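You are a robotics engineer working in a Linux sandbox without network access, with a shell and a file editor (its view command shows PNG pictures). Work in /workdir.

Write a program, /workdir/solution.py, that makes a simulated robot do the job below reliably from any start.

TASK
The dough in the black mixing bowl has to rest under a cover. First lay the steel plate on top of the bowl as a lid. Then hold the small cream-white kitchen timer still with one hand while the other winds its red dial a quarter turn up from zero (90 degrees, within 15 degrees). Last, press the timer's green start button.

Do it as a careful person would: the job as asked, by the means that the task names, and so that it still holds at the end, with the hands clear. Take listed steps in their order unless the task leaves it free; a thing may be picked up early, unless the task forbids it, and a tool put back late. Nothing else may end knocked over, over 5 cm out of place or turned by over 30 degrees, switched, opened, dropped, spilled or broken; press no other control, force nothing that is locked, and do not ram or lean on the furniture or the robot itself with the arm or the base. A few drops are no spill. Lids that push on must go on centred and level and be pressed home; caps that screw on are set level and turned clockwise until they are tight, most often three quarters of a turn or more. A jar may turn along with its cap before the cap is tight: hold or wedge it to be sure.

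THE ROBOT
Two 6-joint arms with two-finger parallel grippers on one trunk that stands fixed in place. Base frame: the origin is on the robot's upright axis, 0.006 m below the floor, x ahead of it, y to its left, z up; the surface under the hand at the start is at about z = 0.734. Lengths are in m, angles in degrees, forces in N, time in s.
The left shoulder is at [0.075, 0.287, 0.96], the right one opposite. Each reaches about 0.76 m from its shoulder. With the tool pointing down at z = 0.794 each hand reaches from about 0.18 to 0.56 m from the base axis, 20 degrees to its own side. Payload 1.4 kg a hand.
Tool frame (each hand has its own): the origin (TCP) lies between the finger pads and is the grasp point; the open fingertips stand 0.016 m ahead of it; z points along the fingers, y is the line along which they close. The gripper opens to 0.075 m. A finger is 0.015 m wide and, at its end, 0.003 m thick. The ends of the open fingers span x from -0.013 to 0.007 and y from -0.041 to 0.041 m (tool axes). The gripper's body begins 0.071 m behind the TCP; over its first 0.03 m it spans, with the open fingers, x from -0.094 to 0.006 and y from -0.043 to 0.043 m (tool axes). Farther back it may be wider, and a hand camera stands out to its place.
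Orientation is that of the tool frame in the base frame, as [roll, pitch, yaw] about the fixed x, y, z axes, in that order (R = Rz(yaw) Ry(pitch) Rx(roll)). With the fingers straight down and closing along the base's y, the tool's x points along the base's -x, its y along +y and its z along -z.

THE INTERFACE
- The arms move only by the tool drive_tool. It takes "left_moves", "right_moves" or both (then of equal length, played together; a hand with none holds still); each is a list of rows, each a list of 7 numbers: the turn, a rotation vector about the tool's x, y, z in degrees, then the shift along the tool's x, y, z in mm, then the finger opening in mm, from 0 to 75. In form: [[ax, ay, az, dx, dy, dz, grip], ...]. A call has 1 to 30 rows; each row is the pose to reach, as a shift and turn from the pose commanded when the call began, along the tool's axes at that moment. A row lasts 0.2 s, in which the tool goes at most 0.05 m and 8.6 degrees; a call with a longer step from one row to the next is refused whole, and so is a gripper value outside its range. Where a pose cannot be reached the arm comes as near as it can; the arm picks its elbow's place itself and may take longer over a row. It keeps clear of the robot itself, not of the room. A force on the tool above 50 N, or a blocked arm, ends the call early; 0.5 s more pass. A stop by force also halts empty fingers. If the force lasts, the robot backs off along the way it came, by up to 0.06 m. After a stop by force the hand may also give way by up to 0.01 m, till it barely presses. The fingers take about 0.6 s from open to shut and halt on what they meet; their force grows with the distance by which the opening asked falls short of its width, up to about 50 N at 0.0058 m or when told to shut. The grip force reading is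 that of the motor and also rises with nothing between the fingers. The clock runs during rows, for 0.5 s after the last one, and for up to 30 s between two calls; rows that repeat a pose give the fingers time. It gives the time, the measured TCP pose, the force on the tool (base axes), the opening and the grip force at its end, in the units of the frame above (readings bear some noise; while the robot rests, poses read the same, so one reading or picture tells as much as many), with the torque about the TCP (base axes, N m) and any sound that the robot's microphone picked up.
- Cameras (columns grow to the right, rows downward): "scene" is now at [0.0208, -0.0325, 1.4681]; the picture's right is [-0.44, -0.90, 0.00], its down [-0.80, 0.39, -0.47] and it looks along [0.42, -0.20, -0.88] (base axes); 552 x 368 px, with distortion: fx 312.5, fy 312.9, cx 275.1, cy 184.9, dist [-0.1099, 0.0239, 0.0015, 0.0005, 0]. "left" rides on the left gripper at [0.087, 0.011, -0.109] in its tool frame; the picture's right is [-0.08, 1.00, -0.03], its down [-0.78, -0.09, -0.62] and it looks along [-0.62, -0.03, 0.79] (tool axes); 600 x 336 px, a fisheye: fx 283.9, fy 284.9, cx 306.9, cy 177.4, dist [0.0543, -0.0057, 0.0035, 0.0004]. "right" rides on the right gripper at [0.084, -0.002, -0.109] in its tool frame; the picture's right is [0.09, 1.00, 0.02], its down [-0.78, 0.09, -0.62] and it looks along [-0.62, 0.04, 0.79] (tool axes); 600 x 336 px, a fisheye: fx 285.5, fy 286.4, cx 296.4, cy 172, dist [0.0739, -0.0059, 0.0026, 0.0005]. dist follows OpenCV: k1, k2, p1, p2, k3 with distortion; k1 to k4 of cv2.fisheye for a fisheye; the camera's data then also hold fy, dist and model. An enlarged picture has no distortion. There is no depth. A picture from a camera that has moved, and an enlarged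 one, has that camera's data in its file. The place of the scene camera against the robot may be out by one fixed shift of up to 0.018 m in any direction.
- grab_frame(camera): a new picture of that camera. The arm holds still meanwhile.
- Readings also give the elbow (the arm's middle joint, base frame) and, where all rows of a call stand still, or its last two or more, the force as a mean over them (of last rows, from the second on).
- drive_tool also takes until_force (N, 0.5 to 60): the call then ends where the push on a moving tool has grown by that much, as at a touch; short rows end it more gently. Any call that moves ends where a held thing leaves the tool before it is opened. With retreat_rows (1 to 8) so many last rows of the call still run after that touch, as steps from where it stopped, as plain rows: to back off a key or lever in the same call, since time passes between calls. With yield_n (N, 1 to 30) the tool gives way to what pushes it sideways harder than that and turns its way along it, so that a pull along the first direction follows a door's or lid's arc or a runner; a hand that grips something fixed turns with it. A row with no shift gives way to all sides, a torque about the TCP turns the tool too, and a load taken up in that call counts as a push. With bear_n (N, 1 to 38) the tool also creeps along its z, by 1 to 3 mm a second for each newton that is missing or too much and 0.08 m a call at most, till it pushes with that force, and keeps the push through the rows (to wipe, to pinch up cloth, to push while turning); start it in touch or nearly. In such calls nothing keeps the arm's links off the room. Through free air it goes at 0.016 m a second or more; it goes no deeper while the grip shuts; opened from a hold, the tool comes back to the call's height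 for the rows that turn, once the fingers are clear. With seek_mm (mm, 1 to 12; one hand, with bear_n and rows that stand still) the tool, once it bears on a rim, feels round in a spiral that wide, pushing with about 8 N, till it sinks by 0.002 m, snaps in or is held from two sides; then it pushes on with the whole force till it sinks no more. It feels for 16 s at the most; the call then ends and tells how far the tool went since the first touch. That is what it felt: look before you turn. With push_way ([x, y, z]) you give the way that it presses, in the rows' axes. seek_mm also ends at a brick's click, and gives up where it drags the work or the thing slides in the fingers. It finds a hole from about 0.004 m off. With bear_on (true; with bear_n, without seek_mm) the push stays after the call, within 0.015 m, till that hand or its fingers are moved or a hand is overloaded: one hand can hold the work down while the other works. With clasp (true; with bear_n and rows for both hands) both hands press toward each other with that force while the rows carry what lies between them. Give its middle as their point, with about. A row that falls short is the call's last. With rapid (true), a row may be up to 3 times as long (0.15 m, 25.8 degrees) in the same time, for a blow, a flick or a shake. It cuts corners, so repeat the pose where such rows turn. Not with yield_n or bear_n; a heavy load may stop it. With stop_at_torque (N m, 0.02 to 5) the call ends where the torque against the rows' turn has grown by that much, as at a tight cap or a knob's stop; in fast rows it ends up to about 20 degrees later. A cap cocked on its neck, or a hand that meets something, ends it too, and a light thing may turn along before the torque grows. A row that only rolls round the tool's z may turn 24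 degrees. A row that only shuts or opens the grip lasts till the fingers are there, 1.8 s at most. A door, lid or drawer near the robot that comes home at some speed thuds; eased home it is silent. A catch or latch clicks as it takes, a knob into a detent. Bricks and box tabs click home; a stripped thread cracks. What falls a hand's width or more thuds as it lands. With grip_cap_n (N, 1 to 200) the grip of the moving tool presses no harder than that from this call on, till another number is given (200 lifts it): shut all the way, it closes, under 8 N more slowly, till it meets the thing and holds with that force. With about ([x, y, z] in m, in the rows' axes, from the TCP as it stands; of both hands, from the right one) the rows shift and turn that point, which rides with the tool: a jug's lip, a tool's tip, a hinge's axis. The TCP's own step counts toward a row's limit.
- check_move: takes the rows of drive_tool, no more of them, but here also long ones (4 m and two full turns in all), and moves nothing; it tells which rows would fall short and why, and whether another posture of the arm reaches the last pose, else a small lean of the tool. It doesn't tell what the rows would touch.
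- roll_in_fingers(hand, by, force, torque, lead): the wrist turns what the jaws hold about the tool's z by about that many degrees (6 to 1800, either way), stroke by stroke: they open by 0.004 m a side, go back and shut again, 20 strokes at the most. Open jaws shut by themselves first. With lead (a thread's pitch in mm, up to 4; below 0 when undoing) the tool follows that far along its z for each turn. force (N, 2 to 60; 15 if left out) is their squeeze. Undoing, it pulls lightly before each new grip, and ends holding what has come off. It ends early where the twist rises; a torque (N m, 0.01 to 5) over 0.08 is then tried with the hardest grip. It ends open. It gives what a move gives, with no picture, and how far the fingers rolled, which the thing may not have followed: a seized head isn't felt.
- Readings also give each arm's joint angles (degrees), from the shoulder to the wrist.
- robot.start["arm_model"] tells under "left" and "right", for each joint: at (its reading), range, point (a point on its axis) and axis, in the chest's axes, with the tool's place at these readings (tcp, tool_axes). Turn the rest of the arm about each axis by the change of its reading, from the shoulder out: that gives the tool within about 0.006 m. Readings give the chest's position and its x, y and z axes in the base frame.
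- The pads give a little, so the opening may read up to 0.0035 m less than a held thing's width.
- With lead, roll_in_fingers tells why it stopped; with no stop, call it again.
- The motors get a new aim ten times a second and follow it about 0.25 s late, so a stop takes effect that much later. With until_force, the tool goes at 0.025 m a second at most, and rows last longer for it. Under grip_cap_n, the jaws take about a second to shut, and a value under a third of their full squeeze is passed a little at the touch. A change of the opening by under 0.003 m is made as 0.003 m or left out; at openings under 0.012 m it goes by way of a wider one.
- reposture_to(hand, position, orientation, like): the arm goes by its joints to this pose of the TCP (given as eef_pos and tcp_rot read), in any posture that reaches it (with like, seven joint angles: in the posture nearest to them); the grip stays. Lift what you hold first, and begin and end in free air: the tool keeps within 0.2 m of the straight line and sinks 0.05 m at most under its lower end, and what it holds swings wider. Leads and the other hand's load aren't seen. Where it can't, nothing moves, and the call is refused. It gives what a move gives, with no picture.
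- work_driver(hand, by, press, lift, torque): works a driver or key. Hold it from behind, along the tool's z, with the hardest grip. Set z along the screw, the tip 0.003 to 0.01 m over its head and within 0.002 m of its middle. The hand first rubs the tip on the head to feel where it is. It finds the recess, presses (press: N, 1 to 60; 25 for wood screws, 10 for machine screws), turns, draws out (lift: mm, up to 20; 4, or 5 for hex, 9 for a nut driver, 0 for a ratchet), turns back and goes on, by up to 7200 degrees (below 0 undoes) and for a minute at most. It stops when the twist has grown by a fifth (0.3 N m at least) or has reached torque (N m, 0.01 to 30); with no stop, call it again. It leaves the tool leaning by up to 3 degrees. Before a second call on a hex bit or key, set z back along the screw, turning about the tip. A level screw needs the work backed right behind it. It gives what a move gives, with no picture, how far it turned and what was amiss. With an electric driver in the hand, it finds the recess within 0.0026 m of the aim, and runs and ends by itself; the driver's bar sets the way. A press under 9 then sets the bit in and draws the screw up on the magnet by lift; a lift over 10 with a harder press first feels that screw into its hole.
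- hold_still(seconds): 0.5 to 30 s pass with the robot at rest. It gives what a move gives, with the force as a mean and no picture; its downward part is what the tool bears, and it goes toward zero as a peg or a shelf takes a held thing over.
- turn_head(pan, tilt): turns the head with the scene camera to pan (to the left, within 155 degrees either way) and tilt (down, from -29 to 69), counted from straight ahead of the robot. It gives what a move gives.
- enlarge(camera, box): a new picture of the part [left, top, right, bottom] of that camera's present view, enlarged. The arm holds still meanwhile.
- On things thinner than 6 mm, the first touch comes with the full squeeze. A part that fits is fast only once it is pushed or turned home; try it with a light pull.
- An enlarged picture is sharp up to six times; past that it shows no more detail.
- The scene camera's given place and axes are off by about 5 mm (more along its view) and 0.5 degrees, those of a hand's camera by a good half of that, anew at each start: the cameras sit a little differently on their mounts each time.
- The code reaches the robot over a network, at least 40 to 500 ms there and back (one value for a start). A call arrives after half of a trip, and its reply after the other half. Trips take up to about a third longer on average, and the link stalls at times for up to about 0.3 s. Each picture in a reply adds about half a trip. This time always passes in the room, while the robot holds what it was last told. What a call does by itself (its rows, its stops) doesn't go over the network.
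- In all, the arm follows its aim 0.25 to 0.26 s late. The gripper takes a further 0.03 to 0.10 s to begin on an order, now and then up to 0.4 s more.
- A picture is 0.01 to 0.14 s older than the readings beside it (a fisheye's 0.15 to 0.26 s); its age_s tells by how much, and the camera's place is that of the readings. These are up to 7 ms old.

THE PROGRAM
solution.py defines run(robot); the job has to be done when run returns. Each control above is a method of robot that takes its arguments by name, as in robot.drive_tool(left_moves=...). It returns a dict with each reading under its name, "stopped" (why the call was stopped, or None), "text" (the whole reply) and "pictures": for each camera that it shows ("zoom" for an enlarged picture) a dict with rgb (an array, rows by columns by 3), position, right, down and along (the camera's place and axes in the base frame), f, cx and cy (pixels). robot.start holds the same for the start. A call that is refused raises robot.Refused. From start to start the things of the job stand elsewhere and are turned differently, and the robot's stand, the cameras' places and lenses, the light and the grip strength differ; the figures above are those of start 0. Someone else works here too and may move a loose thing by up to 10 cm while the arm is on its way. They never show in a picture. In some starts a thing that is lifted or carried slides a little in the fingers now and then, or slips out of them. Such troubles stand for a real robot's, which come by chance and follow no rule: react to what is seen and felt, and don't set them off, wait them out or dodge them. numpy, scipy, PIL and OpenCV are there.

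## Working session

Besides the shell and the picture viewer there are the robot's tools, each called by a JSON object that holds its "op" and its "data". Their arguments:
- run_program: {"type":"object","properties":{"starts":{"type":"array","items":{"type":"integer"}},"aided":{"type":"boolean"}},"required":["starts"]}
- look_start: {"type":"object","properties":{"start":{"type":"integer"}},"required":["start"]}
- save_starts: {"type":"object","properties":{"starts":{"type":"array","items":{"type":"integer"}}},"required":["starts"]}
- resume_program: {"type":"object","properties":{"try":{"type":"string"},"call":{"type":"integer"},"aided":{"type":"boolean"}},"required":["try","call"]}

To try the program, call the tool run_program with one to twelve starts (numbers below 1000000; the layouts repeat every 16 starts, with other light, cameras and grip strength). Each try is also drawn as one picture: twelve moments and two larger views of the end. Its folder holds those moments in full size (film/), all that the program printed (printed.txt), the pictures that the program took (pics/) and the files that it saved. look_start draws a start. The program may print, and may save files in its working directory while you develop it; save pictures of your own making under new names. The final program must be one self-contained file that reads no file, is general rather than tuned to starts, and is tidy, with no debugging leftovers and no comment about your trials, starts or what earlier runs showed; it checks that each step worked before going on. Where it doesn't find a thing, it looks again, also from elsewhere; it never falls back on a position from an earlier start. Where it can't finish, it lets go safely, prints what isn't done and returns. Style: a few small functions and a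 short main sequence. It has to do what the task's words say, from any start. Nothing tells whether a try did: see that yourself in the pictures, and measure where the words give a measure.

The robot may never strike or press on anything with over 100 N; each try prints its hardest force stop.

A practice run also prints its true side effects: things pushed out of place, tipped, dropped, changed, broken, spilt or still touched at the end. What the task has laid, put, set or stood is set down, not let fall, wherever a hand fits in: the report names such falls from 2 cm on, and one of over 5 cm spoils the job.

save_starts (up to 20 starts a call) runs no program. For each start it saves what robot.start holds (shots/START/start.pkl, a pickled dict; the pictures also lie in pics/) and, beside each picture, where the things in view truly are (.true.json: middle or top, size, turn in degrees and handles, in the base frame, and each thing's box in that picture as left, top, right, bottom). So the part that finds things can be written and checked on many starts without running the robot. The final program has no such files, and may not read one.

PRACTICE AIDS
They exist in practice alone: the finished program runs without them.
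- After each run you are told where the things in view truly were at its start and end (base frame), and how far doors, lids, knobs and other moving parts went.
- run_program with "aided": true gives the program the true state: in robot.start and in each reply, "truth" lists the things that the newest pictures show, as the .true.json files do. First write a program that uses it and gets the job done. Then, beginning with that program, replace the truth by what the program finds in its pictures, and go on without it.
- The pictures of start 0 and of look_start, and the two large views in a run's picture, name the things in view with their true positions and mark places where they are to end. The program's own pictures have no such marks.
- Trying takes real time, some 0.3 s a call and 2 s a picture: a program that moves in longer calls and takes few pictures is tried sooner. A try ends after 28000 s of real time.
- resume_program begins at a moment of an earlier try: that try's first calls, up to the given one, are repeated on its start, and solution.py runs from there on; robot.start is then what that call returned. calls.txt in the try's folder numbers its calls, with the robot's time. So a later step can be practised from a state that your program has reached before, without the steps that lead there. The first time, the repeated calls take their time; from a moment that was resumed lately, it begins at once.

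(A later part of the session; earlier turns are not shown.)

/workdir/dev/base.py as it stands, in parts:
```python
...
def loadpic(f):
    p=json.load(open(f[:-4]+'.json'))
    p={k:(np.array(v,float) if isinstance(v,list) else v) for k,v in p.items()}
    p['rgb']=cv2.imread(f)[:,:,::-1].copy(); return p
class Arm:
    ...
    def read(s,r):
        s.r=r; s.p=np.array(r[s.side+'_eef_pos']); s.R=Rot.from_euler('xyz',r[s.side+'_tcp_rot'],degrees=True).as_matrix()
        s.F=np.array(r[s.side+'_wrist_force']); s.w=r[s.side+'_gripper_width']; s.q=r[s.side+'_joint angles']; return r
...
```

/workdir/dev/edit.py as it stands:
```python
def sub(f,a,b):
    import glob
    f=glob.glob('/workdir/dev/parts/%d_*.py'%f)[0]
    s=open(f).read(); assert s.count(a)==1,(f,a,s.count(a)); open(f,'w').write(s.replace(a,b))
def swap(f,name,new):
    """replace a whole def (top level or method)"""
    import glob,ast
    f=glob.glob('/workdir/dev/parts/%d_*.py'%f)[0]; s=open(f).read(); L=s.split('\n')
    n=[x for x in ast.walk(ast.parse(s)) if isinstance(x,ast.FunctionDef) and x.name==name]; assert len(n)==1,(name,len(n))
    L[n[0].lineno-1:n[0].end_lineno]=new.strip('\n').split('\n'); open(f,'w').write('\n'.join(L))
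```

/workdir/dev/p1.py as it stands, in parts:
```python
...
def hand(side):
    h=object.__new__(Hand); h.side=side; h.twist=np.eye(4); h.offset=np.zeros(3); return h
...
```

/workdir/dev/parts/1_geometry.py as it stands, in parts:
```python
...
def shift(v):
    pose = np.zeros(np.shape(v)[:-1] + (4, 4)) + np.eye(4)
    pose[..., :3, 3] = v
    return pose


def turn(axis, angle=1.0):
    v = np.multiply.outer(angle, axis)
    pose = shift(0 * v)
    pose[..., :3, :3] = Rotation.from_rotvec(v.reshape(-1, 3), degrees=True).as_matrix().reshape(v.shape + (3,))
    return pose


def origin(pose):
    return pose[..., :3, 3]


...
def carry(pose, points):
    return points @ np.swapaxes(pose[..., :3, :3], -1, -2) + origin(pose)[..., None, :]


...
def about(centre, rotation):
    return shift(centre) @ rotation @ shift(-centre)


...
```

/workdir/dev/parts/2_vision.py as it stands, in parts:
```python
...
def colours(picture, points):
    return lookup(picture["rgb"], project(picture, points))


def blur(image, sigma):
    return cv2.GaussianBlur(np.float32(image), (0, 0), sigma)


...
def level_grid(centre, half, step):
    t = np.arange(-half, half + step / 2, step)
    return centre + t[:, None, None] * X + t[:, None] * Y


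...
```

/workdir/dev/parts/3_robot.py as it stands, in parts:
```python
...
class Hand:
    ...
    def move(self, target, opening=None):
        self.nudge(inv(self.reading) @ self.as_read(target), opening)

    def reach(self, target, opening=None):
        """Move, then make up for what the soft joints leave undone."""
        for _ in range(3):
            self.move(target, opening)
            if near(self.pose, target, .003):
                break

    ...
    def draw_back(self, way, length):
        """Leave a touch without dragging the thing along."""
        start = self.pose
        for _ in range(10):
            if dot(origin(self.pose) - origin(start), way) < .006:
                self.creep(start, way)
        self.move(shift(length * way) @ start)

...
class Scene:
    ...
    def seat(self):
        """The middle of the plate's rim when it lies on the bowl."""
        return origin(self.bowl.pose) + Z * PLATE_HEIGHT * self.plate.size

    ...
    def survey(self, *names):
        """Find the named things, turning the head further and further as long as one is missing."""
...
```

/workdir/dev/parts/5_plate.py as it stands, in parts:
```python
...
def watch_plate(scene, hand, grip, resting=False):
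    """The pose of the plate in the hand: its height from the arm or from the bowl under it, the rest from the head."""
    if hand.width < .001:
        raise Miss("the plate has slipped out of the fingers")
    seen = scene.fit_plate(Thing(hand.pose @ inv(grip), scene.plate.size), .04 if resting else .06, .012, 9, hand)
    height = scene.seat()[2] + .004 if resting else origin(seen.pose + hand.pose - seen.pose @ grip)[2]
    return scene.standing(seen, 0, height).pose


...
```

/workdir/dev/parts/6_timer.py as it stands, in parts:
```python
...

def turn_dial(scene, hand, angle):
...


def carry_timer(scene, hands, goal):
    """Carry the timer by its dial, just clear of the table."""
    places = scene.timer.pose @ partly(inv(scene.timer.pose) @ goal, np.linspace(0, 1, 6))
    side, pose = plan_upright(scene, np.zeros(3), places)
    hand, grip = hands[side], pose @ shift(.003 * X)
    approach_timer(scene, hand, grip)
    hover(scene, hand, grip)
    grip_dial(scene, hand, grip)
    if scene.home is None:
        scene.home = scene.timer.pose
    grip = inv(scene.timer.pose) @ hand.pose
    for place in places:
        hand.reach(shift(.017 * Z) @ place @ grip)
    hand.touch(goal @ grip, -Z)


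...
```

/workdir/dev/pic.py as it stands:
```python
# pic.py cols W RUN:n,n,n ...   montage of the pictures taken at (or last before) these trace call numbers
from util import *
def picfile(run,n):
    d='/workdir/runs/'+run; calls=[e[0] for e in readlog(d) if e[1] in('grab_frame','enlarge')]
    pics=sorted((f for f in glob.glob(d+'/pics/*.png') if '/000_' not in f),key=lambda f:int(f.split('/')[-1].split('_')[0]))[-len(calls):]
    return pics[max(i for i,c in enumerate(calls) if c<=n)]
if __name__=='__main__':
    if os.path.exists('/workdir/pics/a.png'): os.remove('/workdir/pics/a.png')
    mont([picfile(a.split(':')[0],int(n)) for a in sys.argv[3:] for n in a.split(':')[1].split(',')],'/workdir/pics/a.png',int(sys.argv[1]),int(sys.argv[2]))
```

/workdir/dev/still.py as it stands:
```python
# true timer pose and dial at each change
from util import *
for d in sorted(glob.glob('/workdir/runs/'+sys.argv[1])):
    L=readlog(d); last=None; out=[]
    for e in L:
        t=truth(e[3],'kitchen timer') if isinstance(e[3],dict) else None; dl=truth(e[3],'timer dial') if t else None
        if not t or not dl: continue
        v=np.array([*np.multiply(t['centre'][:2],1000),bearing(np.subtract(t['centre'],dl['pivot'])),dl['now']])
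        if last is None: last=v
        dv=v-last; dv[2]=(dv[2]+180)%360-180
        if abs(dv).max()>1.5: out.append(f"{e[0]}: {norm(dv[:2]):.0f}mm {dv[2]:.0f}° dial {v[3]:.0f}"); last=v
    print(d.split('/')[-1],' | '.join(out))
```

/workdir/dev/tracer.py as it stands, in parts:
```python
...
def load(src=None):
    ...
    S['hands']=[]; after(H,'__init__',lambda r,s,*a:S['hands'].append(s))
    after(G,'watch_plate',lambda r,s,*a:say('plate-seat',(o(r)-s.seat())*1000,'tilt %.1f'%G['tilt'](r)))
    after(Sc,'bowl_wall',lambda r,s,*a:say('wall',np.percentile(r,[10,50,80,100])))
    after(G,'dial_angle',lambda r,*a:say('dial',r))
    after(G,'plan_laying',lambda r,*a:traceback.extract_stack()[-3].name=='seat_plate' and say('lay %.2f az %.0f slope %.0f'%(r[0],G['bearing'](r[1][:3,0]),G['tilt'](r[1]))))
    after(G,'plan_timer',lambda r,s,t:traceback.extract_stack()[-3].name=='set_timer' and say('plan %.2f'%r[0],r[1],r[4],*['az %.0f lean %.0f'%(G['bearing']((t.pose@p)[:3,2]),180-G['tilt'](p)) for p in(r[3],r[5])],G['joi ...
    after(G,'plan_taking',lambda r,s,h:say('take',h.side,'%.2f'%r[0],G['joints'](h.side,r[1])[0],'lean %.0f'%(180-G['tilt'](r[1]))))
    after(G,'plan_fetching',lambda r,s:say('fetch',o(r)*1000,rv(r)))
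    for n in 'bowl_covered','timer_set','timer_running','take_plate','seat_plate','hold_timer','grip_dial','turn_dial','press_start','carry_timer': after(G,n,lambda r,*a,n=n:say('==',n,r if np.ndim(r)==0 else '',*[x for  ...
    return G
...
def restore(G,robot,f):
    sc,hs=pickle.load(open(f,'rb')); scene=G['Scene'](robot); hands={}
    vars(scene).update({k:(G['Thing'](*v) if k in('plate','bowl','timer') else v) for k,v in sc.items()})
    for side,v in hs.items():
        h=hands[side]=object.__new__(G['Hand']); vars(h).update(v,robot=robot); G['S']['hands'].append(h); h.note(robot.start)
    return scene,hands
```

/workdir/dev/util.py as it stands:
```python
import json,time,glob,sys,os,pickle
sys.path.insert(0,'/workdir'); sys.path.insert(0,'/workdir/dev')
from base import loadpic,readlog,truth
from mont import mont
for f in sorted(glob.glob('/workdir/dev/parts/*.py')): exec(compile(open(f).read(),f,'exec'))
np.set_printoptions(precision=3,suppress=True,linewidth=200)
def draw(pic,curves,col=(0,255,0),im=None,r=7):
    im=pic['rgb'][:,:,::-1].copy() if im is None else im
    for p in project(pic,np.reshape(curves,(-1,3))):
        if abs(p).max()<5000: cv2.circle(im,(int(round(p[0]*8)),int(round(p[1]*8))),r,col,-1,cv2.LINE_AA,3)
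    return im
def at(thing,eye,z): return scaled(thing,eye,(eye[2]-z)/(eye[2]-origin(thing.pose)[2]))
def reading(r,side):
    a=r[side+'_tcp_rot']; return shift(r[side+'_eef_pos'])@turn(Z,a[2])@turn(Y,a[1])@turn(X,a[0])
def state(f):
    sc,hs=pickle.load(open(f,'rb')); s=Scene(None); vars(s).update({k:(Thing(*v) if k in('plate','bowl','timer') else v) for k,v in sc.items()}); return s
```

```bash
cd /workdir/dev && python3 - <<'E'
from edit import *
swap(6,'turn_dial','''
def turn_dial(scene, hand, angle):
    """Turn in short steps, each of which brings the hand back onto the dial's axis."""
    start = hand.pose
    centre = origin(start @ shift(origin(inv(start) @ scene.timer.pose) * (1 - Y)))
    for part in np.linspace(0, angle, int(abs(angle) / 8) + 2)[1:]:
        hand.move(about(centre, turn(Z, -part)) @ start)
''')
E
ls run*.py; grep -l restore *.py; sed -n '126,131p' ../runs/014_start9/calls.txt | cut -c1-120; ls ../runs/014_start9/*.pkl ../runs/014_start10/*.pkl | xargs -n1 basename | tr '\n' ' '
cat > run_wind.py <<'E'
import sys,traceback; sys.path.insert(0,'/workdir/dev')
import tracer
def run(robot):
    G,robot=tracer.start(robot)
    try:
        scene,hands=tracer.restore(G,robot,open('/workdir/dev/from.txt').read().strip())
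        G['set_timer'](scene,hands); G['clear_off'](hands); scene.survey('timer')
    except Exception as e: G['say'](traceback.format_exc()); print('CRASH',repr(e))
E
cp run_wind.py ../solution.py; echo /workdir/runs/014_start9/state128.pkl > from.txt
```

```text
run_all.py
tracer.py
126 177.5 s reposture_to
127 177.9 s grab_frame
128 179.1 s enlarge
129 183.0 s reposture_to
130 184.6 s drive_tool
131 185.0 s grab_frame
log.pkl state133.pkl state232.pkl state266.pkl state319.pkl state321.pkl state355.pkl state81.pkl state84.pkl state9.pkl log.pkl state128.pkl state220.pkl state227.pkl state234.pkl state241.pkl state248.pkl state255.pkl state304.pkl state306.pkl state337.pkl state73.pkl state76.pkl state9.pkl 
```

{"op": "resume_program", "data": {"try": "014_start9", "call": 128, "aided": true}}

```text
start 9: the program ran to its end; ended at 297 s after 78 calls; force stops 0; side effects: timer was pushed out of place; picture: runs/015_start9/film.png
truly, at the start (base frame, m): steel plate middle [0.494, 0.4, 0.797], turned -85.0 degrees; mixing bowl middle [0.559, 0.72, 0.837], turned -44.0 degrees; kitchen timer middle [0.296, 0.536, 0.796], turned -43.0 degrees; timer dial middle [0.272, 0.533, 0.816], turned to 0.0 degrees (shut 0.0, open 180.0); timer start button middle [0.301, 0.505, 0.81], slid to -0.0 (shut 0.0, open 0.002)
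truly, at the end (base frame, m): steel plate middle [0.566, 0.728, 0.897], turned -48.0 degrees; mixing bowl middle [0.56, 0.72, 0.837], turned -44.0 degrees; kitchen timer middle [0.461, 0.316, 0.796], turned -145.0 degrees; timer dial middle [0.463, 0.34, 0.816], turned to 90.0 degrees (shut 0.0, open 180.0); timer start button middle [0.429, 0.317, 0.81], slid to -0.0 (shut 0.0, open 0.002)
truly, parts that move: timer dial turns from 0 (shut) to 180 (open) degrees: 0 at the start, 0 to 90.4 on the way, 90 at the end; timer start button slides from 0 (shut) to 2 (open) mm: -0 at the start, -0 to -0 on the way, -0 at the end; bamboo mat strip turns from -10 (shut) to 270 (open) degrees: -0.1 at the start, -0.1 to -0.1 on the way, -0.1 at the end; bamboo mat strip turns from -100 (shut) to 100 (open) degrees: -0 at the start, -0 to -0 on the way, -0 at the end; bamboo mat strip turns from -100 (shut) to 100 (open) degrees: 0.2 at the start, 0.2 to 0.2 on the way, 0.2 at the end; bamboo mat strip turns from -100 (shut) to 100 (open) degrees: 0 at the start, 0 to 0 on the way, -0 at the end; bamboo mat strip turns from -10 (shut) to 270 (open) degrees: -0.2 at the start, -0.2 to -0.2 on the way, -0.2 at the end; bamboo mat strip turns from -100 (shut) to 100 (open) degrees: -0 at the start, -0 to -0 on the way, -0 at the end
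```

```bash
cd /workdir && (cd dev; python3 still.py '015*'); grep "turn_dial\|learn left\| dial " runs/015_start9/trace.txt | sed 's/  */ /g' | cut -c1-120
```

```text
015_start9 16: 1mm -3° dial 0 | 17: 1mm 2° dial 0 | 35: 1mm -2° dial -0 | 37: 1mm 2° dial 6 | 38: 1mm -3° dial 13 | 39: 0mm 0° dial 22 | 40: 0mm 0° dial 29 | 41: 0mm 0° dial 36 | 42: 0mm 0° dial 44 | 43: 0mm 0° dial 52 | 44: 0mm 0° dial 60 | 45: 0mm 2° dial 67 | 46: 0mm 0° dial 75 | 47: 1mm -2° dial 83 | 48: 0mm 2° dial 90
3 dial 1
5 dial 8
8 dial 0
19 dial -2
19 learn left [ 5.6 14.8 3.6] [-1.6 1.1 -2.2]
23 dial -2
23 learn left [ 3.4 9.8 -0.1] [-1.8 0.6 -2.4]
25 dial -1
25 learn left [ 5.8 10.9 -0.5] [-2.1 1. -2.7]
37 turn_dial l [470.8 347.1 824.2] F [-1.3 -0.6 1.8] w 30.7 
38 turn_dial l [471.3 347.3 824.5] F [0.3 0.8 0.3] w 30.7 {'heard': 'click'} 
39 turn_dial l [471.4 346.6 824.6] F [ 1.9 -0.5 1.8] w 30.7 
40 turn_dial l [471.4 346.8 824.6] F [0.2 0. 1.8] w 30.7 
41 turn_dial l [471.2 346.5 824.6] F [-2.7 -0.4 0.8] w 30.7 {'heard': 'click'} 
42 turn_dial l [471. 347.5 824.7] F [-4.4 -1. -0.5] w 30.7 
43 turn_dial l [471.1 345.4 824.8] F [ 0.2 -0.6 2.9] w 30.7 
44 turn_dial l [470.7 345.8 825.1] F [-2.7 -0.3 0.8] w 30.7 {'heard': 'click'} 
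45 turn_dial l [470. 346.5 824.6] F [-3.4 -2.3 -0.5] w 30.7 
46 turn_dial l [469.8 346.3 824.8] F [-0.5 -1. 2. ] w 30.7 
47 turn_dial l [469.2 346.2 824.5] F [-3. -2.7 1. ] w 30.7 
48 turn_dial l [468.8 345.9 824.6] F [ 3.7 -1.3 1.1] w 30.7 {'heard': 'click'} 
48 == turn_dial None 91
56 dial 90
56 learn left [ 7.6 11. -1.2] [-2.3 1.8 -1.7]
78 dial 90
```

```bash
cd /workdir/dev && cat seat.py; python3 seat.py '01[234]*'; for d in ../runs/01[34]*; do echo $d $(grep " wall " $d/trace.txt | sed 's/  */ /g; s/[0-9]* wall//' | tr -d '\n'); done; cat > t21.py <<'E'
from pic import *
for run in '013_start1','013_start3','014_start9','014_start10','014_start2':
    st=sorted(glob.glob(f'/workdir/runs/{run}/state*.pkl'),key=lambda f:int(f.split('state')[-1][:-4]))[-2:]
    o=[]
    for f in st:
        n=int(f.split('state')[-1][:-4]); s=state(f)
        digits = carry(s.timer.pose, (DISPLAY + level_grid(0, 1, .025) * [.32, .11, 0]) * s.timer.size); looks=[]
        for k in n+2,n+4:
            look=blur(colours(loadpic(picfile(run,k)),digits).mean(-1),1); looks.append(look/np.percentile(look,80))
        d=abs(looks[0]-looks[1]); o.append('%.3f max %.2f'%(np.mean(d>.25),d.max()))
    print(run,o)
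E
python3 t21.py
```

```text
# true plate against the bowl (radial, tangential, height over seat, tilt) at each look / release in aided runs
import sys,glob,re; from base import *
for d in sorted(sum([glob.glob('/workdir/runs/'+a) for a in sys.argv[1:]],[])):
    L=readlog(d); T=open(d+'/trace.txt').read().split('\n'); bowl=None; rel={}
    for n,name,kw,r in L:
        bowl=truth(r,'mixing bowl') or bowl; p=truth(r,'steel plate')
        if p and bowl:
            v=(np.array(p['centre'])-bowl['centre'])*1000; rel[n]='%d,%d,%d t%s'%(v[0],v[1],1000*(p['centre'][2]-p['size'][2]/2-bowl['foot_top_z'][1]),p['tilt'])
    print(d[14:]); last=''
    for l in T:
        if not l or not l[0].isdigit(): continue
        n=int(l.split()[0])
        if 'plate-seat' in l:
            v=[float(x) for x in re.findall(r'-?\d+\.\d*',l)]
            if abs(v[0])+abs(v[1])<120: print('   ',n,'rest' if 'touched' in last else 'air ','seen %d,%d,%d t%d'%tuple(np.round(v)),' true',rel.get(n))
        if '== seat_plate' in l: print('      release',[rel.get(n+k) for k in(1,3,5,9,13)])
        if 'bowl_covered' in l and n>30: print('   ',l,rel.get(n))
        if ' fit ' not in l: last=l
012_start0
    50 air  seen -27,-5,43 t7  true -11,-12,39 t1
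    61 rest seen 22,-6,8 t6  true 22,-5,6 t6
    74 rest seen 10,4,1 t0  true 0,4,7 t1
    87 rest seen 7,2,2 t2  true -7,1,14 t1
      release ['0,7,0 t0', '0,7,0 t0', '0,7,0 t0', '0,7,0 t0', '0,7,0 t0']
    95 == bowl_covered True 0,7,0 t0
012_start5
    36 air  seen 2,6,44 t2  true -4,6,45 t2
    50 rest seen -2,3,5 t3  true -3,4,4 t3
      release ['-3,4,0 t0', '-6,0,0 t0', '-6,0,0 t0', '-6,0,0 t0', '-6,0,0 t0']
    58 == bowl_covered True -6,0,0 t0
012_start9
    54 air  seen -4,-4,42 t1  true -5,-4,40 t1
    67 rest seen 3,2,5 t3  true 3,4,4 t3
      release ['3,5,0 t0', '3,4,0 t0', '3,4,0 t0', '3,4,0 t0', '3,4,0 t0']
    75 == bowl_covered True 3,4,0 t0
013_start1
    57 air  seen -10,-5,37 t2  true -11,-5,35 t2
    72 rest seen 1,-4,8 t5  true 1,-5,5 t4
      release ['1,-6,0 t0', '1,-6,0 t0', '1,-6,0 t0', '1,-6,0 t0', '1,-6,0 t0']
    85 == bowl_covered True 1,-6,0 t0
013_start10
    47 == bowl_covered False -154,-248,-98 t0
    79 == bowl_covered False -169,-245,-98 t0
    108 air  seen -33,-26,41 t11  true -8,-5,39 t2
    119 rest seen -15,-8,14 t9  true 21,23,5 t5
    134 rest seen -12,0,11 t7  true 20,25,9 t8
    144 rest seen -11,-4,16 t10  true 24,21,15 t7
    154 rest seen -6,-6,19 t11  true 24,20,23 t7
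      release ['25,24,0 t0', '25,24,0 t0', '25,24,0 t0', '25,24,0 t0', '25,24,0 t0']
    161 == bowl_covered False 25,24,0 t0
    177 air  seen -1,28,53 t2  true 12,39,41 t2
    182 air  seen -4,-10,47 t3  true 6,-1,36 t1
    192 rest seen -1,0,12 t7  true 10,8,6 t5
      release ['11,8,0 t0', '11,8,0 t0', '11,8,0 t0', '11,8,0 t0', '11,8,0 t0']
    205 == bowl_covered True 11,8,0 t0
013_start3
    55 air  seen -22,-6,44 t2  true -6,-4,30 t1
    66 rest seen 0,3,10 t6  true 16,2,3 t4
      release ['16,2,0 t0', '16,2,0 t0', '16,2,0 t0', '16,2,0 t0', '16,2,0 t0']
    77 == bowl_covered False 16,2,0 t0
    97 air  seen 24,27,48 t3  true 17,27,48 t2
    103 air  seen -17,1,46 t1  true -22,3,46 t1
    115 rest seen -5,-2,6 t3  true -2,-2,3 t3
      release ['-2,-2,0 t0', '-2,-2,0 t0', '-2,-2,0 t0', '-2,-2,0 t0', '-2,-2,0 t0']
    125 == bowl_covered True -2,-2,0 t0
013_start9
    38 air  seen -21,-26,45 t6  true 2,1,20 t6
    51 rest seen 10,15,20 t12  true 25,30,8 t13
    62 rest seen 0,6,6 t3  true 12,12,2 t2
      release ['11,12,0 t0', '11,12,0 t0', '11,12,0 t0', '11,12,0 t0', '11,12,0 t0']
    76 == bowl_covered False 11,12,0 t0
    93 air  seen -3,27,50 t3  true 4,28,41 t2
    98 air  seen -12,-9,44 t1  true -5,-6,35 t1
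    108 rest seen -1,8,6 t4  true 7,8,3 t2
    119 rest seen 9,4,3 t2  true 10,-1,3 t2
    134 rest seen 5,-1,5 t3  true 7,-6,5 t3
      release ['7,-7,0 t0', '7,-7,0 t0', '7,-7,0 t0', '7,-7,0 t0', '7,-7,0 t0']
    147 == bowl_covered True 7,-7,0 t0
014_start10
    35 air  seen -4,-8,30 t8  true 3,-3,22 t7
    48 rest seen 4,5,4 t4  true 10,7,3 t3
    68 rest seen -2,1,4 t1  true 7,5,0 t0
      release ['8,5,0 t0', '8,5,0 t0', '8,5,0 t0', '8,5,0 t0', '8,5,0 t0']
    82 == bowl_covered True 8,5,0 t0
014_start2
    36 air  seen -4,1,44 t2  true -12,1,48 t2
    52 rest seen -6,-2,4 t3  true -4,-1,1 t2
    68 rest seen -5,0,4 t3  true 2,-2,-1 t0
      release ['2,-2,0 t0', '2,-2,0 t0', '2,-2,0 t0', '2,-2,0 t0', '2,-2,0 t0']
    83 == bowl_covered True 2,-2,0 t0
014_start9
    35 air  seen -6,-3,44 t1  true -5,1,40 t1
    44 rest seen -2,5,4 t2  true 1,10,2 t1
    60 rest seen 2,2,4 t3  true 4,7,2 t2
      release ['5,8,0 t0', '5,8,0 t0', '5,8,0 t0', '5,8,0 t0', '5,8,0 t0']
    74 == bowl_covered True 5,8,0 t0
../runs/013_start1 [33.8 42.5 57.4 61.1] [36.5 45.1 60.3 63.8] [30.5 42.2 58.8 61.9] [32.4 43.2 57.2 67.9]
../runs/013_start10 [30.6 39.7 51.7 66.5] [31.9 40.6 54.3 65.2] [31. 40.2 54. 66.5] [31.7 40.6 54.1 64.6] [21.3 31.7 44.6 52.4] [21.3 30.7 43.6 54.3] [30.4 39.2 55.8 66.6]
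../runs/013_start3 [31.4 43. 54. 64.6] [31.1 42.4 53.2 59.2] [25.7 42.2 53.6 66.8] [24.2 42.1 52.7 59.8] [28.1 42.8 51.2 58.2]
../runs/013_start9 [31.3 35. 48.2 56.4] [24.5 29.6 39.3 49.9] [21. 30.5 50.1 69.1] [23.7 30.1 51.4 70.3]
../runs/014_start10 [30.6 40.3 54. 66. ] [23. 33.7 46.3 55.7] [28.7 39.1 54. 65.8]
../runs/014_start2 [37.4 47. 54.5 67.8] [31.7 46.7 52.8 70.8] [ 34.9 46.7 52.6 149.2]
../runs/014_start9 [31.3 33.6 44.9 54.3] [23.3 29.1 38.6 46.2] [25.4 31.4 38.2 45.9]
013_start1 ['0.000 max 0.02', '0.152 max 0.82']
013_start3 ['0.000 max 0.03', '0.209 max 0.84']
014_start9 ['0.000 max 0.04', '0.113 max 0.81']
014_start10 ['0.000 max 0.02', '0.137 max 0.85']
014_start2 ['0.000 max 0.02', '0.182 max 0.77']
```

```bash
cd /workdir/dev && python3 - <<'E'
from edit import *
sub(5,"scene.seat()[2] + .004 if resting","scene.seat()[2] + .002 if resting")
sub(6,"""    for place in places:
        hand.reach(shift(.017 * Z) @ place @ grip)
""","""    hand.draw_back(Z, .017)
    for place in places[1:]:
        hand.reach(shift(.017 * Z) @ place @ grip)
""")
E
cp run_all.py ../solution.py
```

```text
(no output)
```

{"op": "run_program", "data": {"starts": [20,22,23,24,27,28,29,62,31], "aided": true}}

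```text
start 20: the program ran to its end; ended at 354 s after 276 calls; force stops 0; side effects: none; picture: runs/016_start20/film.png
truly, at the start (base frame, m): steel plate middle [0.467, -0.085, 0.719], turned -65.0 degrees; mixing bowl middle [0.69, 0.112, 0.755], turned -84.0 degrees; kitchen timer middle [0.473, 0.16, 0.718], turned 9.0 degrees; timer dial middle [0.461, 0.141, 0.736], turned to 0.0 degrees (shut 0.0, open 180.0); timer start button middle [0.499, 0.146, 0.731], slid to -0.0 (shut 0.0, open 0.002); onion dough middle [0.687, 0.119, 0.74]; bamboo mat strip middle [0.681, 0.192, 0.71], turned to 0.0 degrees (shut -100.0, open 100.0); bamboo mat strip middle [0.683, 0.193, 0.712], turned to -0.2 degrees (shut -10.0, open 270.0); bamboo mat strip middle [0.704, 0.159, 0.71], turned to -0.0 degrees (shut -100.0, open 100.0); bamboo mat strip middle [0.706, 0.16, 0.712], turned to 0.1 degrees (shut -100.0, open 100.0)
truly, at the end (base frame, m): steel plate middle [0.683, 0.108, 0.809], turned -54.0 degrees; mixing bowl middle [0.69, 0.111, 0.755], turned -84.0 degrees; kitchen timer middle [0.473, 0.16, 0.718], turned 6.0 degrees; timer dial middle [0.46, 0.142, 0.736], turned to 86.8 degrees (shut 0.0, open 180.0); timer start button middle [0.499, 0.145, 0.731], slid to -0.0 (shut 0.0, open 0.002)
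truly, parts that move: timer dial turns from 0 (shut) to 180 (open) degrees: 0 at the start, 0 to 86.8 on the way, 86.8 at the end; timer start button slides from 0 (shut) to 2 (open) mm: -0 at the start, -0 to 1.2 on the way, -0 at the end; bamboo mat strip turns from -100 (shut) to 100 (open) degrees: 0 at the start, 0 to 0 on the way, -0 at the end; bamboo mat strip turns from -10 (shut) to 270 (open) degrees: -0.2 at the start, -0.3 to -0.2 on the way, -0.2 at the end; bamboo mat strip turns from -100 (shut) to 100 (open) degrees: -0 at the start, -0.1 to -0 on the way, -0 at the end; bamboo mat strip turns from -100 (shut) to 100 (open) degrees: 0.1 at the start, 0.1 to 0.3 on the way, 0.2 at the end; bamboo mat strip turns from -10 (shut) to 270 (open) degrees: -0.1 at the start, -0.1 to -0.1 on the way, -0.1 at the end; bamboo mat strip turns from -100 (shut) to 100 (open) degrees: 0 at the start, 0 to 0 on the way, 0 at the end
the plate has been moved
the timer is not where it was
Done.

start 22: the program ran to its end; ended at 240 s after 224 calls; force stops 0; side effects: none; picture: runs/016_start22/film.png
truly, at the start (base frame, m): steel plate middle [0.456, -0.049, 0.801], turned 105.0 degrees; mixing bowl middle [0.688, 0.102, 0.841], turned -85.0 degrees; kitchen timer middle [0.494, 0.169, 0.799], turned -80.0 degrees; timer dial middle [0.473, 0.182, 0.819], turned to 0.0 degrees (shut 0.0, open 180.0); timer start button middle [0.479, 0.14, 0.813], slid to -0.0 (shut 0.0, open 0.002); bamboo mat strip middle [0.627, -0.28, 0.792], turned to -0.1 degrees (shut -10.0, open 270.0); bamboo mat strip middle [0.627, -0.28, 0.79], turned to 0.0 degrees (shut -100.0, open 100.0); bamboo mat strip middle [0.678, 0.192, 0.79], turned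 to 0.0 degrees (shut -100.0, open 100.0); bamboo mat strip middle [0.681, 0.194, 0.792], turned to -0.2 degrees (shut -10.0, open 270.0)
truly, at the end (base frame, m): steel plate middle [0.69, 0.107, 0.901], turned 143.0 degrees; mixing bowl middle [0.688, 0.102, 0.841], turned -84.0 degrees; kitchen timer middle [0.496, 0.171, 0.799], turned -80.0 degrees; timer dial middle [0.475, 0.184, 0.819], turned to 90.0 degrees (shut 0.0, open 180.0); timer start button middle [0.481, 0.142, 0.813], slid to -0.0 (shut 0.0, open 0.002)
truly, parts that move: timer dial turns from 0 (shut) to 180 (open) degrees: 0 at the start, 0 to 90.3 on the way, 90 at the end; timer start button slides from 0 (shut) to 2 (open) mm: -0 at the start, -0 to 1.6 on the way, -0 at the end; bamboo mat strip turns from -10 (shut) to 270 (open) degrees: -0.1 at the start, -0.1 to -0.1 on the way, -0.1 at the end; bamboo mat strip turns from -100 (shut) to 100 (open) degrees: 0 at the start, 0 to 0 on the way, 0 at the end; bamboo mat strip turns from -100 (shut) to 100 (open) degrees: 0 at the start, -0.1 to 0 on the way, 0 at the end; bamboo mat strip turns from -10 (shut) to 270 (open) degrees: -0.2 at the start, -0.4 to -0.2 on the way, -0.2 at the end; bamboo mat strip turns from -100 (shut) to 100 (open) degrees: -0 at the start, -0.1 to -0 on the way, -0 at the end; bamboo mat strip turns from -100 (shut) to 100 (open) degrees: 0.1 at the start, 0.1 to 0.7 on the way, 0.2 at the end
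the plate is not where it was
Done.

start 23: the program ran to its end; ended at 621 s after 542 calls; force stops 0; side effects: none; picture: runs/016_start23/film.png
truly, at the start (base frame, m): steel plate middle [0.383, -0.102, 0.726], turned -107.0 degrees; mixing bowl middle [0.694, -0.011, 0.763], turned -92.0 degrees; kitchen timer middle [0.447, 0.17, 0.726], turned 89.0 degrees; timer dial middle [0.462, 0.157, 0.744], turned to 0.0 degrees (shut 0.0, open 180.0); timer start button middle [0.463, 0.191, 0.739], slid to -0.0 (shut 0.0, open 0.002); bamboo mat strip middle [0.516, -0.347, 0.719], turned to -0.1 degrees (shut -10.0, open 270.0); bamboo mat strip middle [0.516, -0.347, 0.716], turned to 0.0 degrees (shut -100.0, open 100.0); bamboo mat strip middle [0.554, -0.348, 0.719], turned to 0.1 degrees (shut -100.0, open 100.0); bamboo mat strip middle [0.594, -0.349, 0.719], turned to -0.0 degrees (shut -100.0, open 100.0); bamboo mat strip middle [0.634, -0.35, 0.719], turned to 0.0 degrees (shut -100.0, open 100.0); small wooden spoon middle [0.624, -0.254, 0.725], turned -52.0 degrees
truly, at the end (base frame, m): steel plate middle [0.698, -0.009, 0.816], turned -73.0 degrees; mixing bowl middle [0.693, -0.012, 0.762], turned -91.0 degrees; kitchen timer middle [0.455, 0.188, 0.726], turned 75.0 degrees; timer dial middle [0.466, 0.172, 0.744], turned to 90.0 degrees (shut 0.0, open 180.0); timer start button middle [0.476, 0.204, 0.739], slid to -0.0 (shut 0.0, open 0.002)
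truly, parts that move: timer dial turns from 0 (shut) to 180 (open) degrees: 0 at the start, 0 to 90 on the way, 90 at the end; timer start button slides from 0 (shut) to 2 (open) mm: -0 at the start, -0 to 1.9 on the way, -0 at the end; bamboo mat strip turns from -10 (shut) to 270 (open) degrees: -0.1 at the start, -0.1 to -0.1 on the way, -0.1 at the end; bamboo mat strip turns from -100 (shut) to 100 (open) degrees: 0 at the start, 0 to 0 on the way, 0 at the end; bamboo mat strip turns from -100 (shut) to 100 (open) degrees: 0.1 at the start, 0.1 to 0.1 on the way, 0.1 at the end; bamboo mat strip turns from -100 (shut) to 100 (open) degrees: -0 at the start, -0 to -0 on the way, -0 at the end; bamboo mat strip turns from -100 (shut) to 100 (open) degrees: 0 at the start, 0 to 0 on the way, 0 at the end; bamboo mat strip turns from -100 (shut) to 100 (open) degrees: -0 at the start, -0 to -0 on the way, -0 at the end
the plate has been moved
the timer is not where it was
the timer is not where it was
the timer is not where it was
the timer has been moved
the timer is not where it was
the timer is not where it was
Done.

start 24: the program ran to its end; ended at 295 s after 259 calls; force stops 0; side effects: none; picture: runs/016_start24/film.png
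truly, at the start (base frame, m): steel plate middle [0.409, -0.154, 0.786], turned 143.0 degrees; mixing bowl middle [0.697, 0.027, 0.826], turned -90.0 degrees; kitchen timer middle [0.4, 0.209, 0.786], turned 94.0 degrees; timer dial middle [0.418, 0.196, 0.808], turned to 0.0 degrees (shut 0.0, open 180.0); timer start button middle [0.416, 0.233, 0.801], slid to -0.0 (shut 0.0, open 0.002); bamboo mat strip middle [0.584, -0.345, 0.778], turned to -0.1 degrees (shut -10.0, open 270.0); bamboo mat strip middle [0.584, -0.345, 0.775], turned to 0.0 degrees (shut -100.0, open 100.0); bamboo mat strip middle [0.626, -0.334, 0.778], turned to 0.1 degrees (shut -100.0, open 100.0); bamboo mat strip middle [0.626, -0.334, 0.775], turned to -0.0 degrees (shut -100.0, open 100.0); bamboo mat strip middle [0.67, -0.322, 0.778], turned to 0.0 degrees (shut -100.0, open 100.0)
truly, at the end (base frame, m): steel plate middle [0.698, 0.025, 0.886], turned -173.0 degrees; mixing bowl middle [0.697, 0.027, 0.826], turned -90.0 degrees; kitchen timer middle [0.404, 0.217, 0.786], turned 102.0 degrees; timer dial middle [0.423, 0.207, 0.808], turned to 90.0 degrees (shut 0.0, open 180.0); timer start button middle [0.416, 0.243, 0.801], slid to -0.0 (shut 0.0, open 0.002)
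truly, parts that move: timer dial turns from 0 (shut) to 180 (open) degrees: 0 at the start, 0 to 90 on the way, 90 at the end; timer start button slides from 0 (shut) to 2 (open) mm: -0 at the start, -0 to 2.2 on the way, -0 at the end; bamboo mat strip turns from -10 (shut) to 270 (open) degrees: -0.1 at the start, -0.1 to -0.1 on the way, -0.1 at the end; bamboo mat strip turns from -100 (shut) to 100 (open) degrees: 0 at the start, 0 to 0 on the way, 0 at the end; bamboo mat strip turns from -100 (shut) to 100 (open) degrees: 0.1 at the start, 0.1 to 0.1 on the way, 0.1 at the end; bamboo mat strip turns from -100 (shut) to 100 (open) degrees: -0 at the start, -0 to -0 on the way, -0 at the end; bamboo mat strip turns from -100 (shut) to 100 (open) degrees: 0 at the start, 0 to 0 on the way, 0 at the end; bamboo mat strip turns from -100 (shut) to 100 (open) degrees: 0 at the start, 0 to 0 on the way, 0 at the end
the timer is not where it was
Done.

start 27: the program ran to its end; ended at 318 s after 313 calls; force stops 0; side effects: none; picture: runs/016_start27/film.png
truly, at the start (base frame, m): steel plate middle [0.422, -0.125, 0.738], turned -72.0 degrees; mixing bowl middle [0.705, 0.008, 0.775], turned -90.0 degrees; kitchen timer middle [0.392, 0.17, 0.737], turned 36.0 degrees; timer dial middle [0.391, 0.148, 0.754], turned to 0.0 degrees (shut 0.0, open 180.0); timer start button middle [0.42, 0.169, 0.749], slid to -0.0 (shut 0.0, open 0.002)
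truly, at the end (base frame, m): steel plate middle [0.709, 0.011, 0.83], turned -112.0 degrees; mixing bowl middle [0.705, 0.008, 0.775], turned -90.0 degrees; kitchen timer middle [0.393, 0.167, 0.737], turned 32.0 degrees; timer dial middle [0.39, 0.146, 0.754], turned to 83.8 degrees (shut 0.0, open 180.0); timer start button middle [0.421, 0.164, 0.749], slid to -0.0 (shut 0.0, open 0.002)
truly, parts that move: timer dial turns from 0 (shut) to 180 (open) degrees: 0 at the start, 0 to 84.2 on the way, 83.8 at the end; timer start button slides from 0 (shut) to 2 (open) mm: -0 at the start, -0 to 1.8 on the way, -0 at the end; bamboo mat strip turns from -100 (shut) to 100 (open) degrees: 0 at the start, 0 to 0 on the way, -0 at the end; bamboo mat strip turns from -10 (shut) to 270 (open) degrees: -0.2 at the start, -0.2 to -0.2 on the way, -0.2 at the end; bamboo mat strip turns from -100 (shut) to 100 (open) degrees: -0 at the start, -0 to -0 on the way, -0 at the end; bamboo mat strip turns from -100 (shut) to 100 (open) degrees: 0.2 at the start, 0.2 to 0.2 on the way, 0.2 at the end; bamboo mat strip turns from -100 (shut) to 100 (open) degrees: 0 at the start, 0 to 0.1 on the way, 0 at the end; bamboo mat strip turns from -10 (shut) to 270 (open) degrees: -0.1 at the start, -0.1 to -0.1 on the way, -0.1 at the end
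the left arm stopped: stopped in row 4 (left hand): the held thing left the tool; the commanded pose is now the measured one
the timer is not where it was
Done.

start 28: the program ran to its end; ended at 358 s after 336 calls; force stops 0; side effects: none; picture: runs/016_start28/film.png
truly, at the start (base frame, m): steel plate middle [0.435, -0.256, 0.76], turned -158.0 degrees; mixing bowl middle [0.703, -0.048, 0.798], turned -96.0 degrees; kitchen timer middle [0.432, -0.058, 0.76], turned 131.0 degrees; timer dial middle [0.453, -0.058, 0.78], turned to 0.0 degrees (shut 0.0, open 180.0); timer start button middle [0.43, -0.029, 0.774], slid to -0.0 (shut 0.0, open 0.002); bamboo mat strip middle [0.553, -0.348, 0.752], turned to -0.1 degrees (shut -10.0, open 270.0); bamboo mat strip middle [0.553, -0.348, 0.75], turned to 0.0 degrees (shut -100.0, open 100.0); bamboo mat strip middle [0.591, -0.36, 0.752], turned to 0.1 degrees (shut -100.0, open 100.0); bamboo mat strip middle [0.632, -0.373, 0.752], turned to 0.0 degrees (shut -100.0, open 100.0); small wooden spoon middle [0.681, -0.254, 0.759], turned -16.0 degrees; bamboo mat strip middle [0.672, -0.386, 0.752], turned to 0.0 degrees (shut -100.0, open 100.0)
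truly, at the end (base frame, m): steel plate middle [0.707, -0.045, 0.854], turned -155.0 degrees; mixing bowl middle [0.703, -0.048, 0.798], turned -96.0 degrees; kitchen timer middle [0.431, -0.047, 0.76], turned 148.0 degrees; timer dial middle [0.452, -0.041, 0.78], turned to 90.0 degrees (shut 0.0, open 180.0); timer start button middle [0.421, -0.02, 0.774], slid to -0.0 (shut 0.0, open 0.002)
truly, parts that move: timer dial turns from 0 (shut) to 180 (open) degrees: 0 at the start, 0 to 120 on the way, 90 at the end; timer start button slides from 0 (shut) to 2 (open) mm: -0 at the start, -0 to 2.1 on the way, -0 at the end; bamboo mat strip turns from -10 (shut) to 270 (open) degrees: -0.1 at the start, -0.1 to -0.1 on the way, -0.1 at the end; bamboo mat strip turns from -100 (shut) to 100 (open) degrees: 0 at the start, 0 to 0 on the way, 0 at the end; bamboo mat strip turns from -100 (shut) to 100 (open) degrees: 0.1 at the start, 0.1 to 0.1 on the way, 0.1 at the end; bamboo mat strip turns from -100 (shut) to 100 (open) degrees: 0 at the start, 0 to 0 on the way, 0 at the end; bamboo mat strip turns from -100 (shut) to 100 (open) degrees: 0 at the start, 0 to 0 on the way, 0 at the end; bamboo mat strip turns from -100 (shut) to 100 (open) degrees: -0 at the start, -0 to -0 on the way, -0 at the end
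the plate is not where it was
the timer has been moved
it found no way there; nothing moved
Done.

start 29: the program ran to its end; ended at 314 s after 280 calls; force stops 0; side effects: none; picture: runs/016_start29/film.png
truly, at the start (base frame, m): steel plate middle [0.4, -0.172, 0.734], turned 136.0 degrees; mixing bowl middle [0.667, 0.028, 0.771], turned -85.0 degrees; kitchen timer middle [0.356, 0.177, 0.734], turned 113.0 degrees; timer dial middle [0.377, 0.17, 0.753], turned to 0.0 degrees (shut 0.0, open 180.0); timer start button middle [0.363, 0.206, 0.748], slid to -0.0 (shut 0.0, open 0.002); onion dough middle [0.664, 0.036, 0.755]; bamboo mat strip middle [0.532, -0.376, 0.726], turned to -0.1 degrees (shut -10.0, open 270.0); bamboo mat strip middle [0.532, -0.376, 0.724], turned to -0.1 degrees (shut -100.0, open 100.0); bamboo mat strip middle [0.66, 0.11, 0.724], turned to 0.0 degrees (shut -100.0, open 100.0); bamboo mat strip middle [0.662, 0.112, 0.727], turned to -0.2 degrees (shut -10.0, open 270.0); bamboo mat strip middle [0.567, -0.36, 0.726], turned to 0.3 degrees (shut -100.0, open 100.0); bamboo mat strip middle [0.567, -0.36, 0.724], turned to 0.1 degrees (shut -100.0, open 100.0); small wooden spoon middle [0.669, -0.221, 0.731], turned -21.0 degrees; bamboo mat strip middle [0.603, -0.344, 0.727], turned to -0.1 degrees (shut -100.0, open 100.0); bamboo mat middle [0.602, -0.344, 0.724], turned -66.0 degrees; bamboo mat strip middle [0.639, -0.328, 0.726], turned to -0.1 degrees (shut -100.0, open 100.0)
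truly, at the end (base frame, m): steel plate middle [0.667, 0.033, 0.825], turned 100.0 degrees; mixing bowl middle [0.666, 0.028, 0.771], turned -85.0 degrees; kitchen timer middle [0.355, 0.19, 0.734], turned 110.0 degrees; timer dial middle [0.376, 0.182, 0.753], turned to 90.0 degrees (shut 0.0, open 180.0); timer start button middle [0.364, 0.219, 0.748], slid to -0.0 (shut 0.0, open 0.002)
truly, parts that move: timer dial turns from 0 (shut) to 180 (open) degrees: 0 at the start, 0 to 90.1 on the way, 90 at the end; timer start button slides from 0 (shut) to 2 (open) mm: -0 at the start, -0 to 2 on the way, -0 at the end; bamboo mat strip turns from -10 (shut) to 270 (open) degrees: -0.1 at the start, -0.1 to -0.1 on the way, -0.1 at the end; bamboo mat strip turns from -100 (shut) to 100 (open) degrees: -0.1 at the start, -0.1 to -0.1 on the way, -0.1 at the end; bamboo mat strip turns from -100 (shut) to 100 (open) degrees: 0 at the start, 0 to 0 on the way, -0 at the end; bamboo mat strip turns from -10 (shut) to 270 (open) degrees: -0.2 at the start, -0.2 to -0.2 on the way, -0.2 at the end; bamboo mat strip turns from -100 (shut) to 100 (open) degrees: 0.3 at the start, 0.3 to 0.3 on the way, 0.3 at the end; bamboo mat strip turns from -100 (shut) to 100 (open) degrees: 0.1 at the start, 0.1 to 0.1 on the way, 0.1 at the end
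the plate is not where it was
the right hand does not come to its place
the timer is not where it was
the timer is not where it was
Done.

start 62: the program ran to its end; ended at 507 s after 373 calls; force stops 0; side effects: none; picture: runs/016_start62/film.png
truly, at the start (base frame, m): steel plate middle [0.428, -0.187, 0.818], turned 106.0 degrees; mixing bowl middle [0.789, 0.064, 0.859], turned -94.0 degrees; kitchen timer middle [0.488, 0.122, 0.817], turned 48.0 degrees; timer dial middle [0.49, 0.098, 0.836], turned to 0.0 degrees (shut 0.0, open 180.0); timer start button middle [0.52, 0.129, 0.83], slid to -0.0 (shut 0.0, open 0.002); bamboo mat strip middle [0.584, -0.29, 0.81], turned to -0.1 degrees (shut -10.0, open 270.0); bamboo mat strip middle [0.584, -0.29, 0.807], turned to -0.0 degrees (shut -100.0, open 100.0); bamboo mat strip middle [0.626, -0.285, 0.81], turned to 0.2 degrees (shut -100.0, open 100.0); bamboo mat strip middle [0.671, -0.279, 0.81], turned to -0.0 degrees (shut -100.0, open 100.0); bamboo mat strip middle [0.715, -0.273, 0.81], turned to -0.0 degrees (shut -100.0, open 100.0); small wooden spoon middle [0.739, -0.248, 0.818], turned -69.0 degrees; bamboo mat strip middle [0.757, -0.267, 0.81], turned to 0.0 degrees (shut -100.0, open 100.0)
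truly, at the end (base frame, m): steel plate middle [0.799, 0.063, 0.919], turned 158.0 degrees; mixing bowl middle [0.789, 0.064, 0.859], turned -94.0 degrees; kitchen timer middle [0.506, 0.047, 0.817], turned 55.0 degrees; timer dial middle [0.512, 0.023, 0.836], turned to 90.0 degrees (shut 0.0, open 180.0); timer start button middle [0.537, 0.058, 0.831], slid to -0.0 (shut 0.0, open 0.002)
truly, parts that move: timer dial turns from 0 (shut) to 180 (open) degrees: 0 at the start, 0 to 90.7 on the way, 90 at the end; timer start button slides from 0 (shut) to 2 (open) mm: -0 at the start, -0 to 1 on the way, -0 at the end; bamboo mat strip turns from -10 (shut) to 270 (open) degrees: -0.1 at the start, -0.1 to -0.1 on the way, -0.1 at the end; bamboo mat strip turns from -100 (shut) to 100 (open) degrees: -0 at the start, -0 to -0 on the way, -0 at the end; bamboo mat strip turns from -100 (shut) to 100 (open) degrees: 0.2 at the start, 0.2 to 0.2 on the way, 0.2 at the end; bamboo mat strip turns from -100 (shut) to 100 (open) degrees: -0 at the start, -0 to -0 on the way, -0 at the end; bamboo mat strip turns from -100 (shut) to 100 (open) degrees: -0 at the start, -0 to -0 on the way, -0 at the end; bamboo mat strip turns from -100 (shut) to 100 (open) degrees: 0 at the start, 0 to 0 on the way, 0 at the end
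the timer has been moved
the timer has been moved
the timer has been moved
the timer has been moved
Done.

start 31: the program ran to its end; ended at 295 s after 240 calls; force stops 0; side effects: none; picture: runs/016_start31/film.png
truly, at the start (base frame, m): steel plate middle [0.397, -0.173, 0.714], turned 175.0 degrees; mixing bowl middle [0.691, -0.071, 0.75], turned -95.0 degrees; kitchen timer middle [0.426, 0.021, 0.713], turned -128.0 degrees; timer dial middle [0.422, 0.041, 0.731], turned to 0.0 degrees (shut 0.0, open 180.0); timer start button middle [0.4, 0.014, 0.726], slid to -0.0 (shut 0.0, open 0.002); small wooden spoon middle [0.606, -0.267, 0.711], turned -32.0 degrees; bamboo mat strip middle [0.559, -0.426, 0.707], turned to -0.1 degrees (shut -10.0, open 270.0); bamboo mat strip middle [0.559, -0.426, 0.704], turned to -0.0 degrees (shut -100.0, open 100.0); bamboo mat strip middle [0.598, -0.422, 0.707], turned to 0.2 degrees (shut -100.0, open 100.0); onion dough middle [0.69, -0.063, 0.734]; bamboo mat strip middle [0.639, -0.417, 0.707], turned to -0.0 degrees (shut -100.0, open 100.0)
truly, at the end (base frame, m): steel plate middle [0.697, -0.068, 0.803], turned 134.0 degrees; mixing bowl middle [0.691, -0.071, 0.75], turned -95.0 degrees; kitchen timer middle [0.421, 0.028, 0.713], turned -131.0 degrees; timer dial middle [0.419, 0.048, 0.731], turned to 90.0 degrees (shut 0.0, open 180.0); timer start button middle [0.395, 0.022, 0.726], slid to -0.0 (shut 0.0, open 0.002)
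truly, parts that move: timer dial turns from 0 (shut) to 180 (open) degrees: 0 at the start, 0 to 90.3 on the way, 90 at the end; timer start button slides from 0 (shut) to 2 (open) mm: -0 at the start, -0 to 1.9 on the way, -0 at the end; bamboo mat strip turns from -10 (shut) to 270 (open) degrees: -0.1 at the start, -0.1 to -0.1 on the way, -0.1 at the end; bamboo mat strip turns from -100 (shut) to 100 (open) degrees: -0 at the start, -0 to -0 on the way, -0 at the end; bamboo mat strip turns from -100 (shut) to 100 (open) degrees: 0.2 at the start, 0.2 to 0.2 on the way, 0.2 at the end; bamboo mat strip turns from -100 (shut) to 100 (open) degrees: -0 at the start, -0 to -0 on the way, -0 at the end; bamboo mat strip turns from -100 (shut) to 100 (open) degrees: -0 at the start, -0 to -0 on the way, -0 at the end; bamboo mat strip turns from -100 (shut) to 100 (open) degrees: 0 at the start, 0 to 0 on the way, 0 at the end
it found no way there; nothing moved
Done.
```

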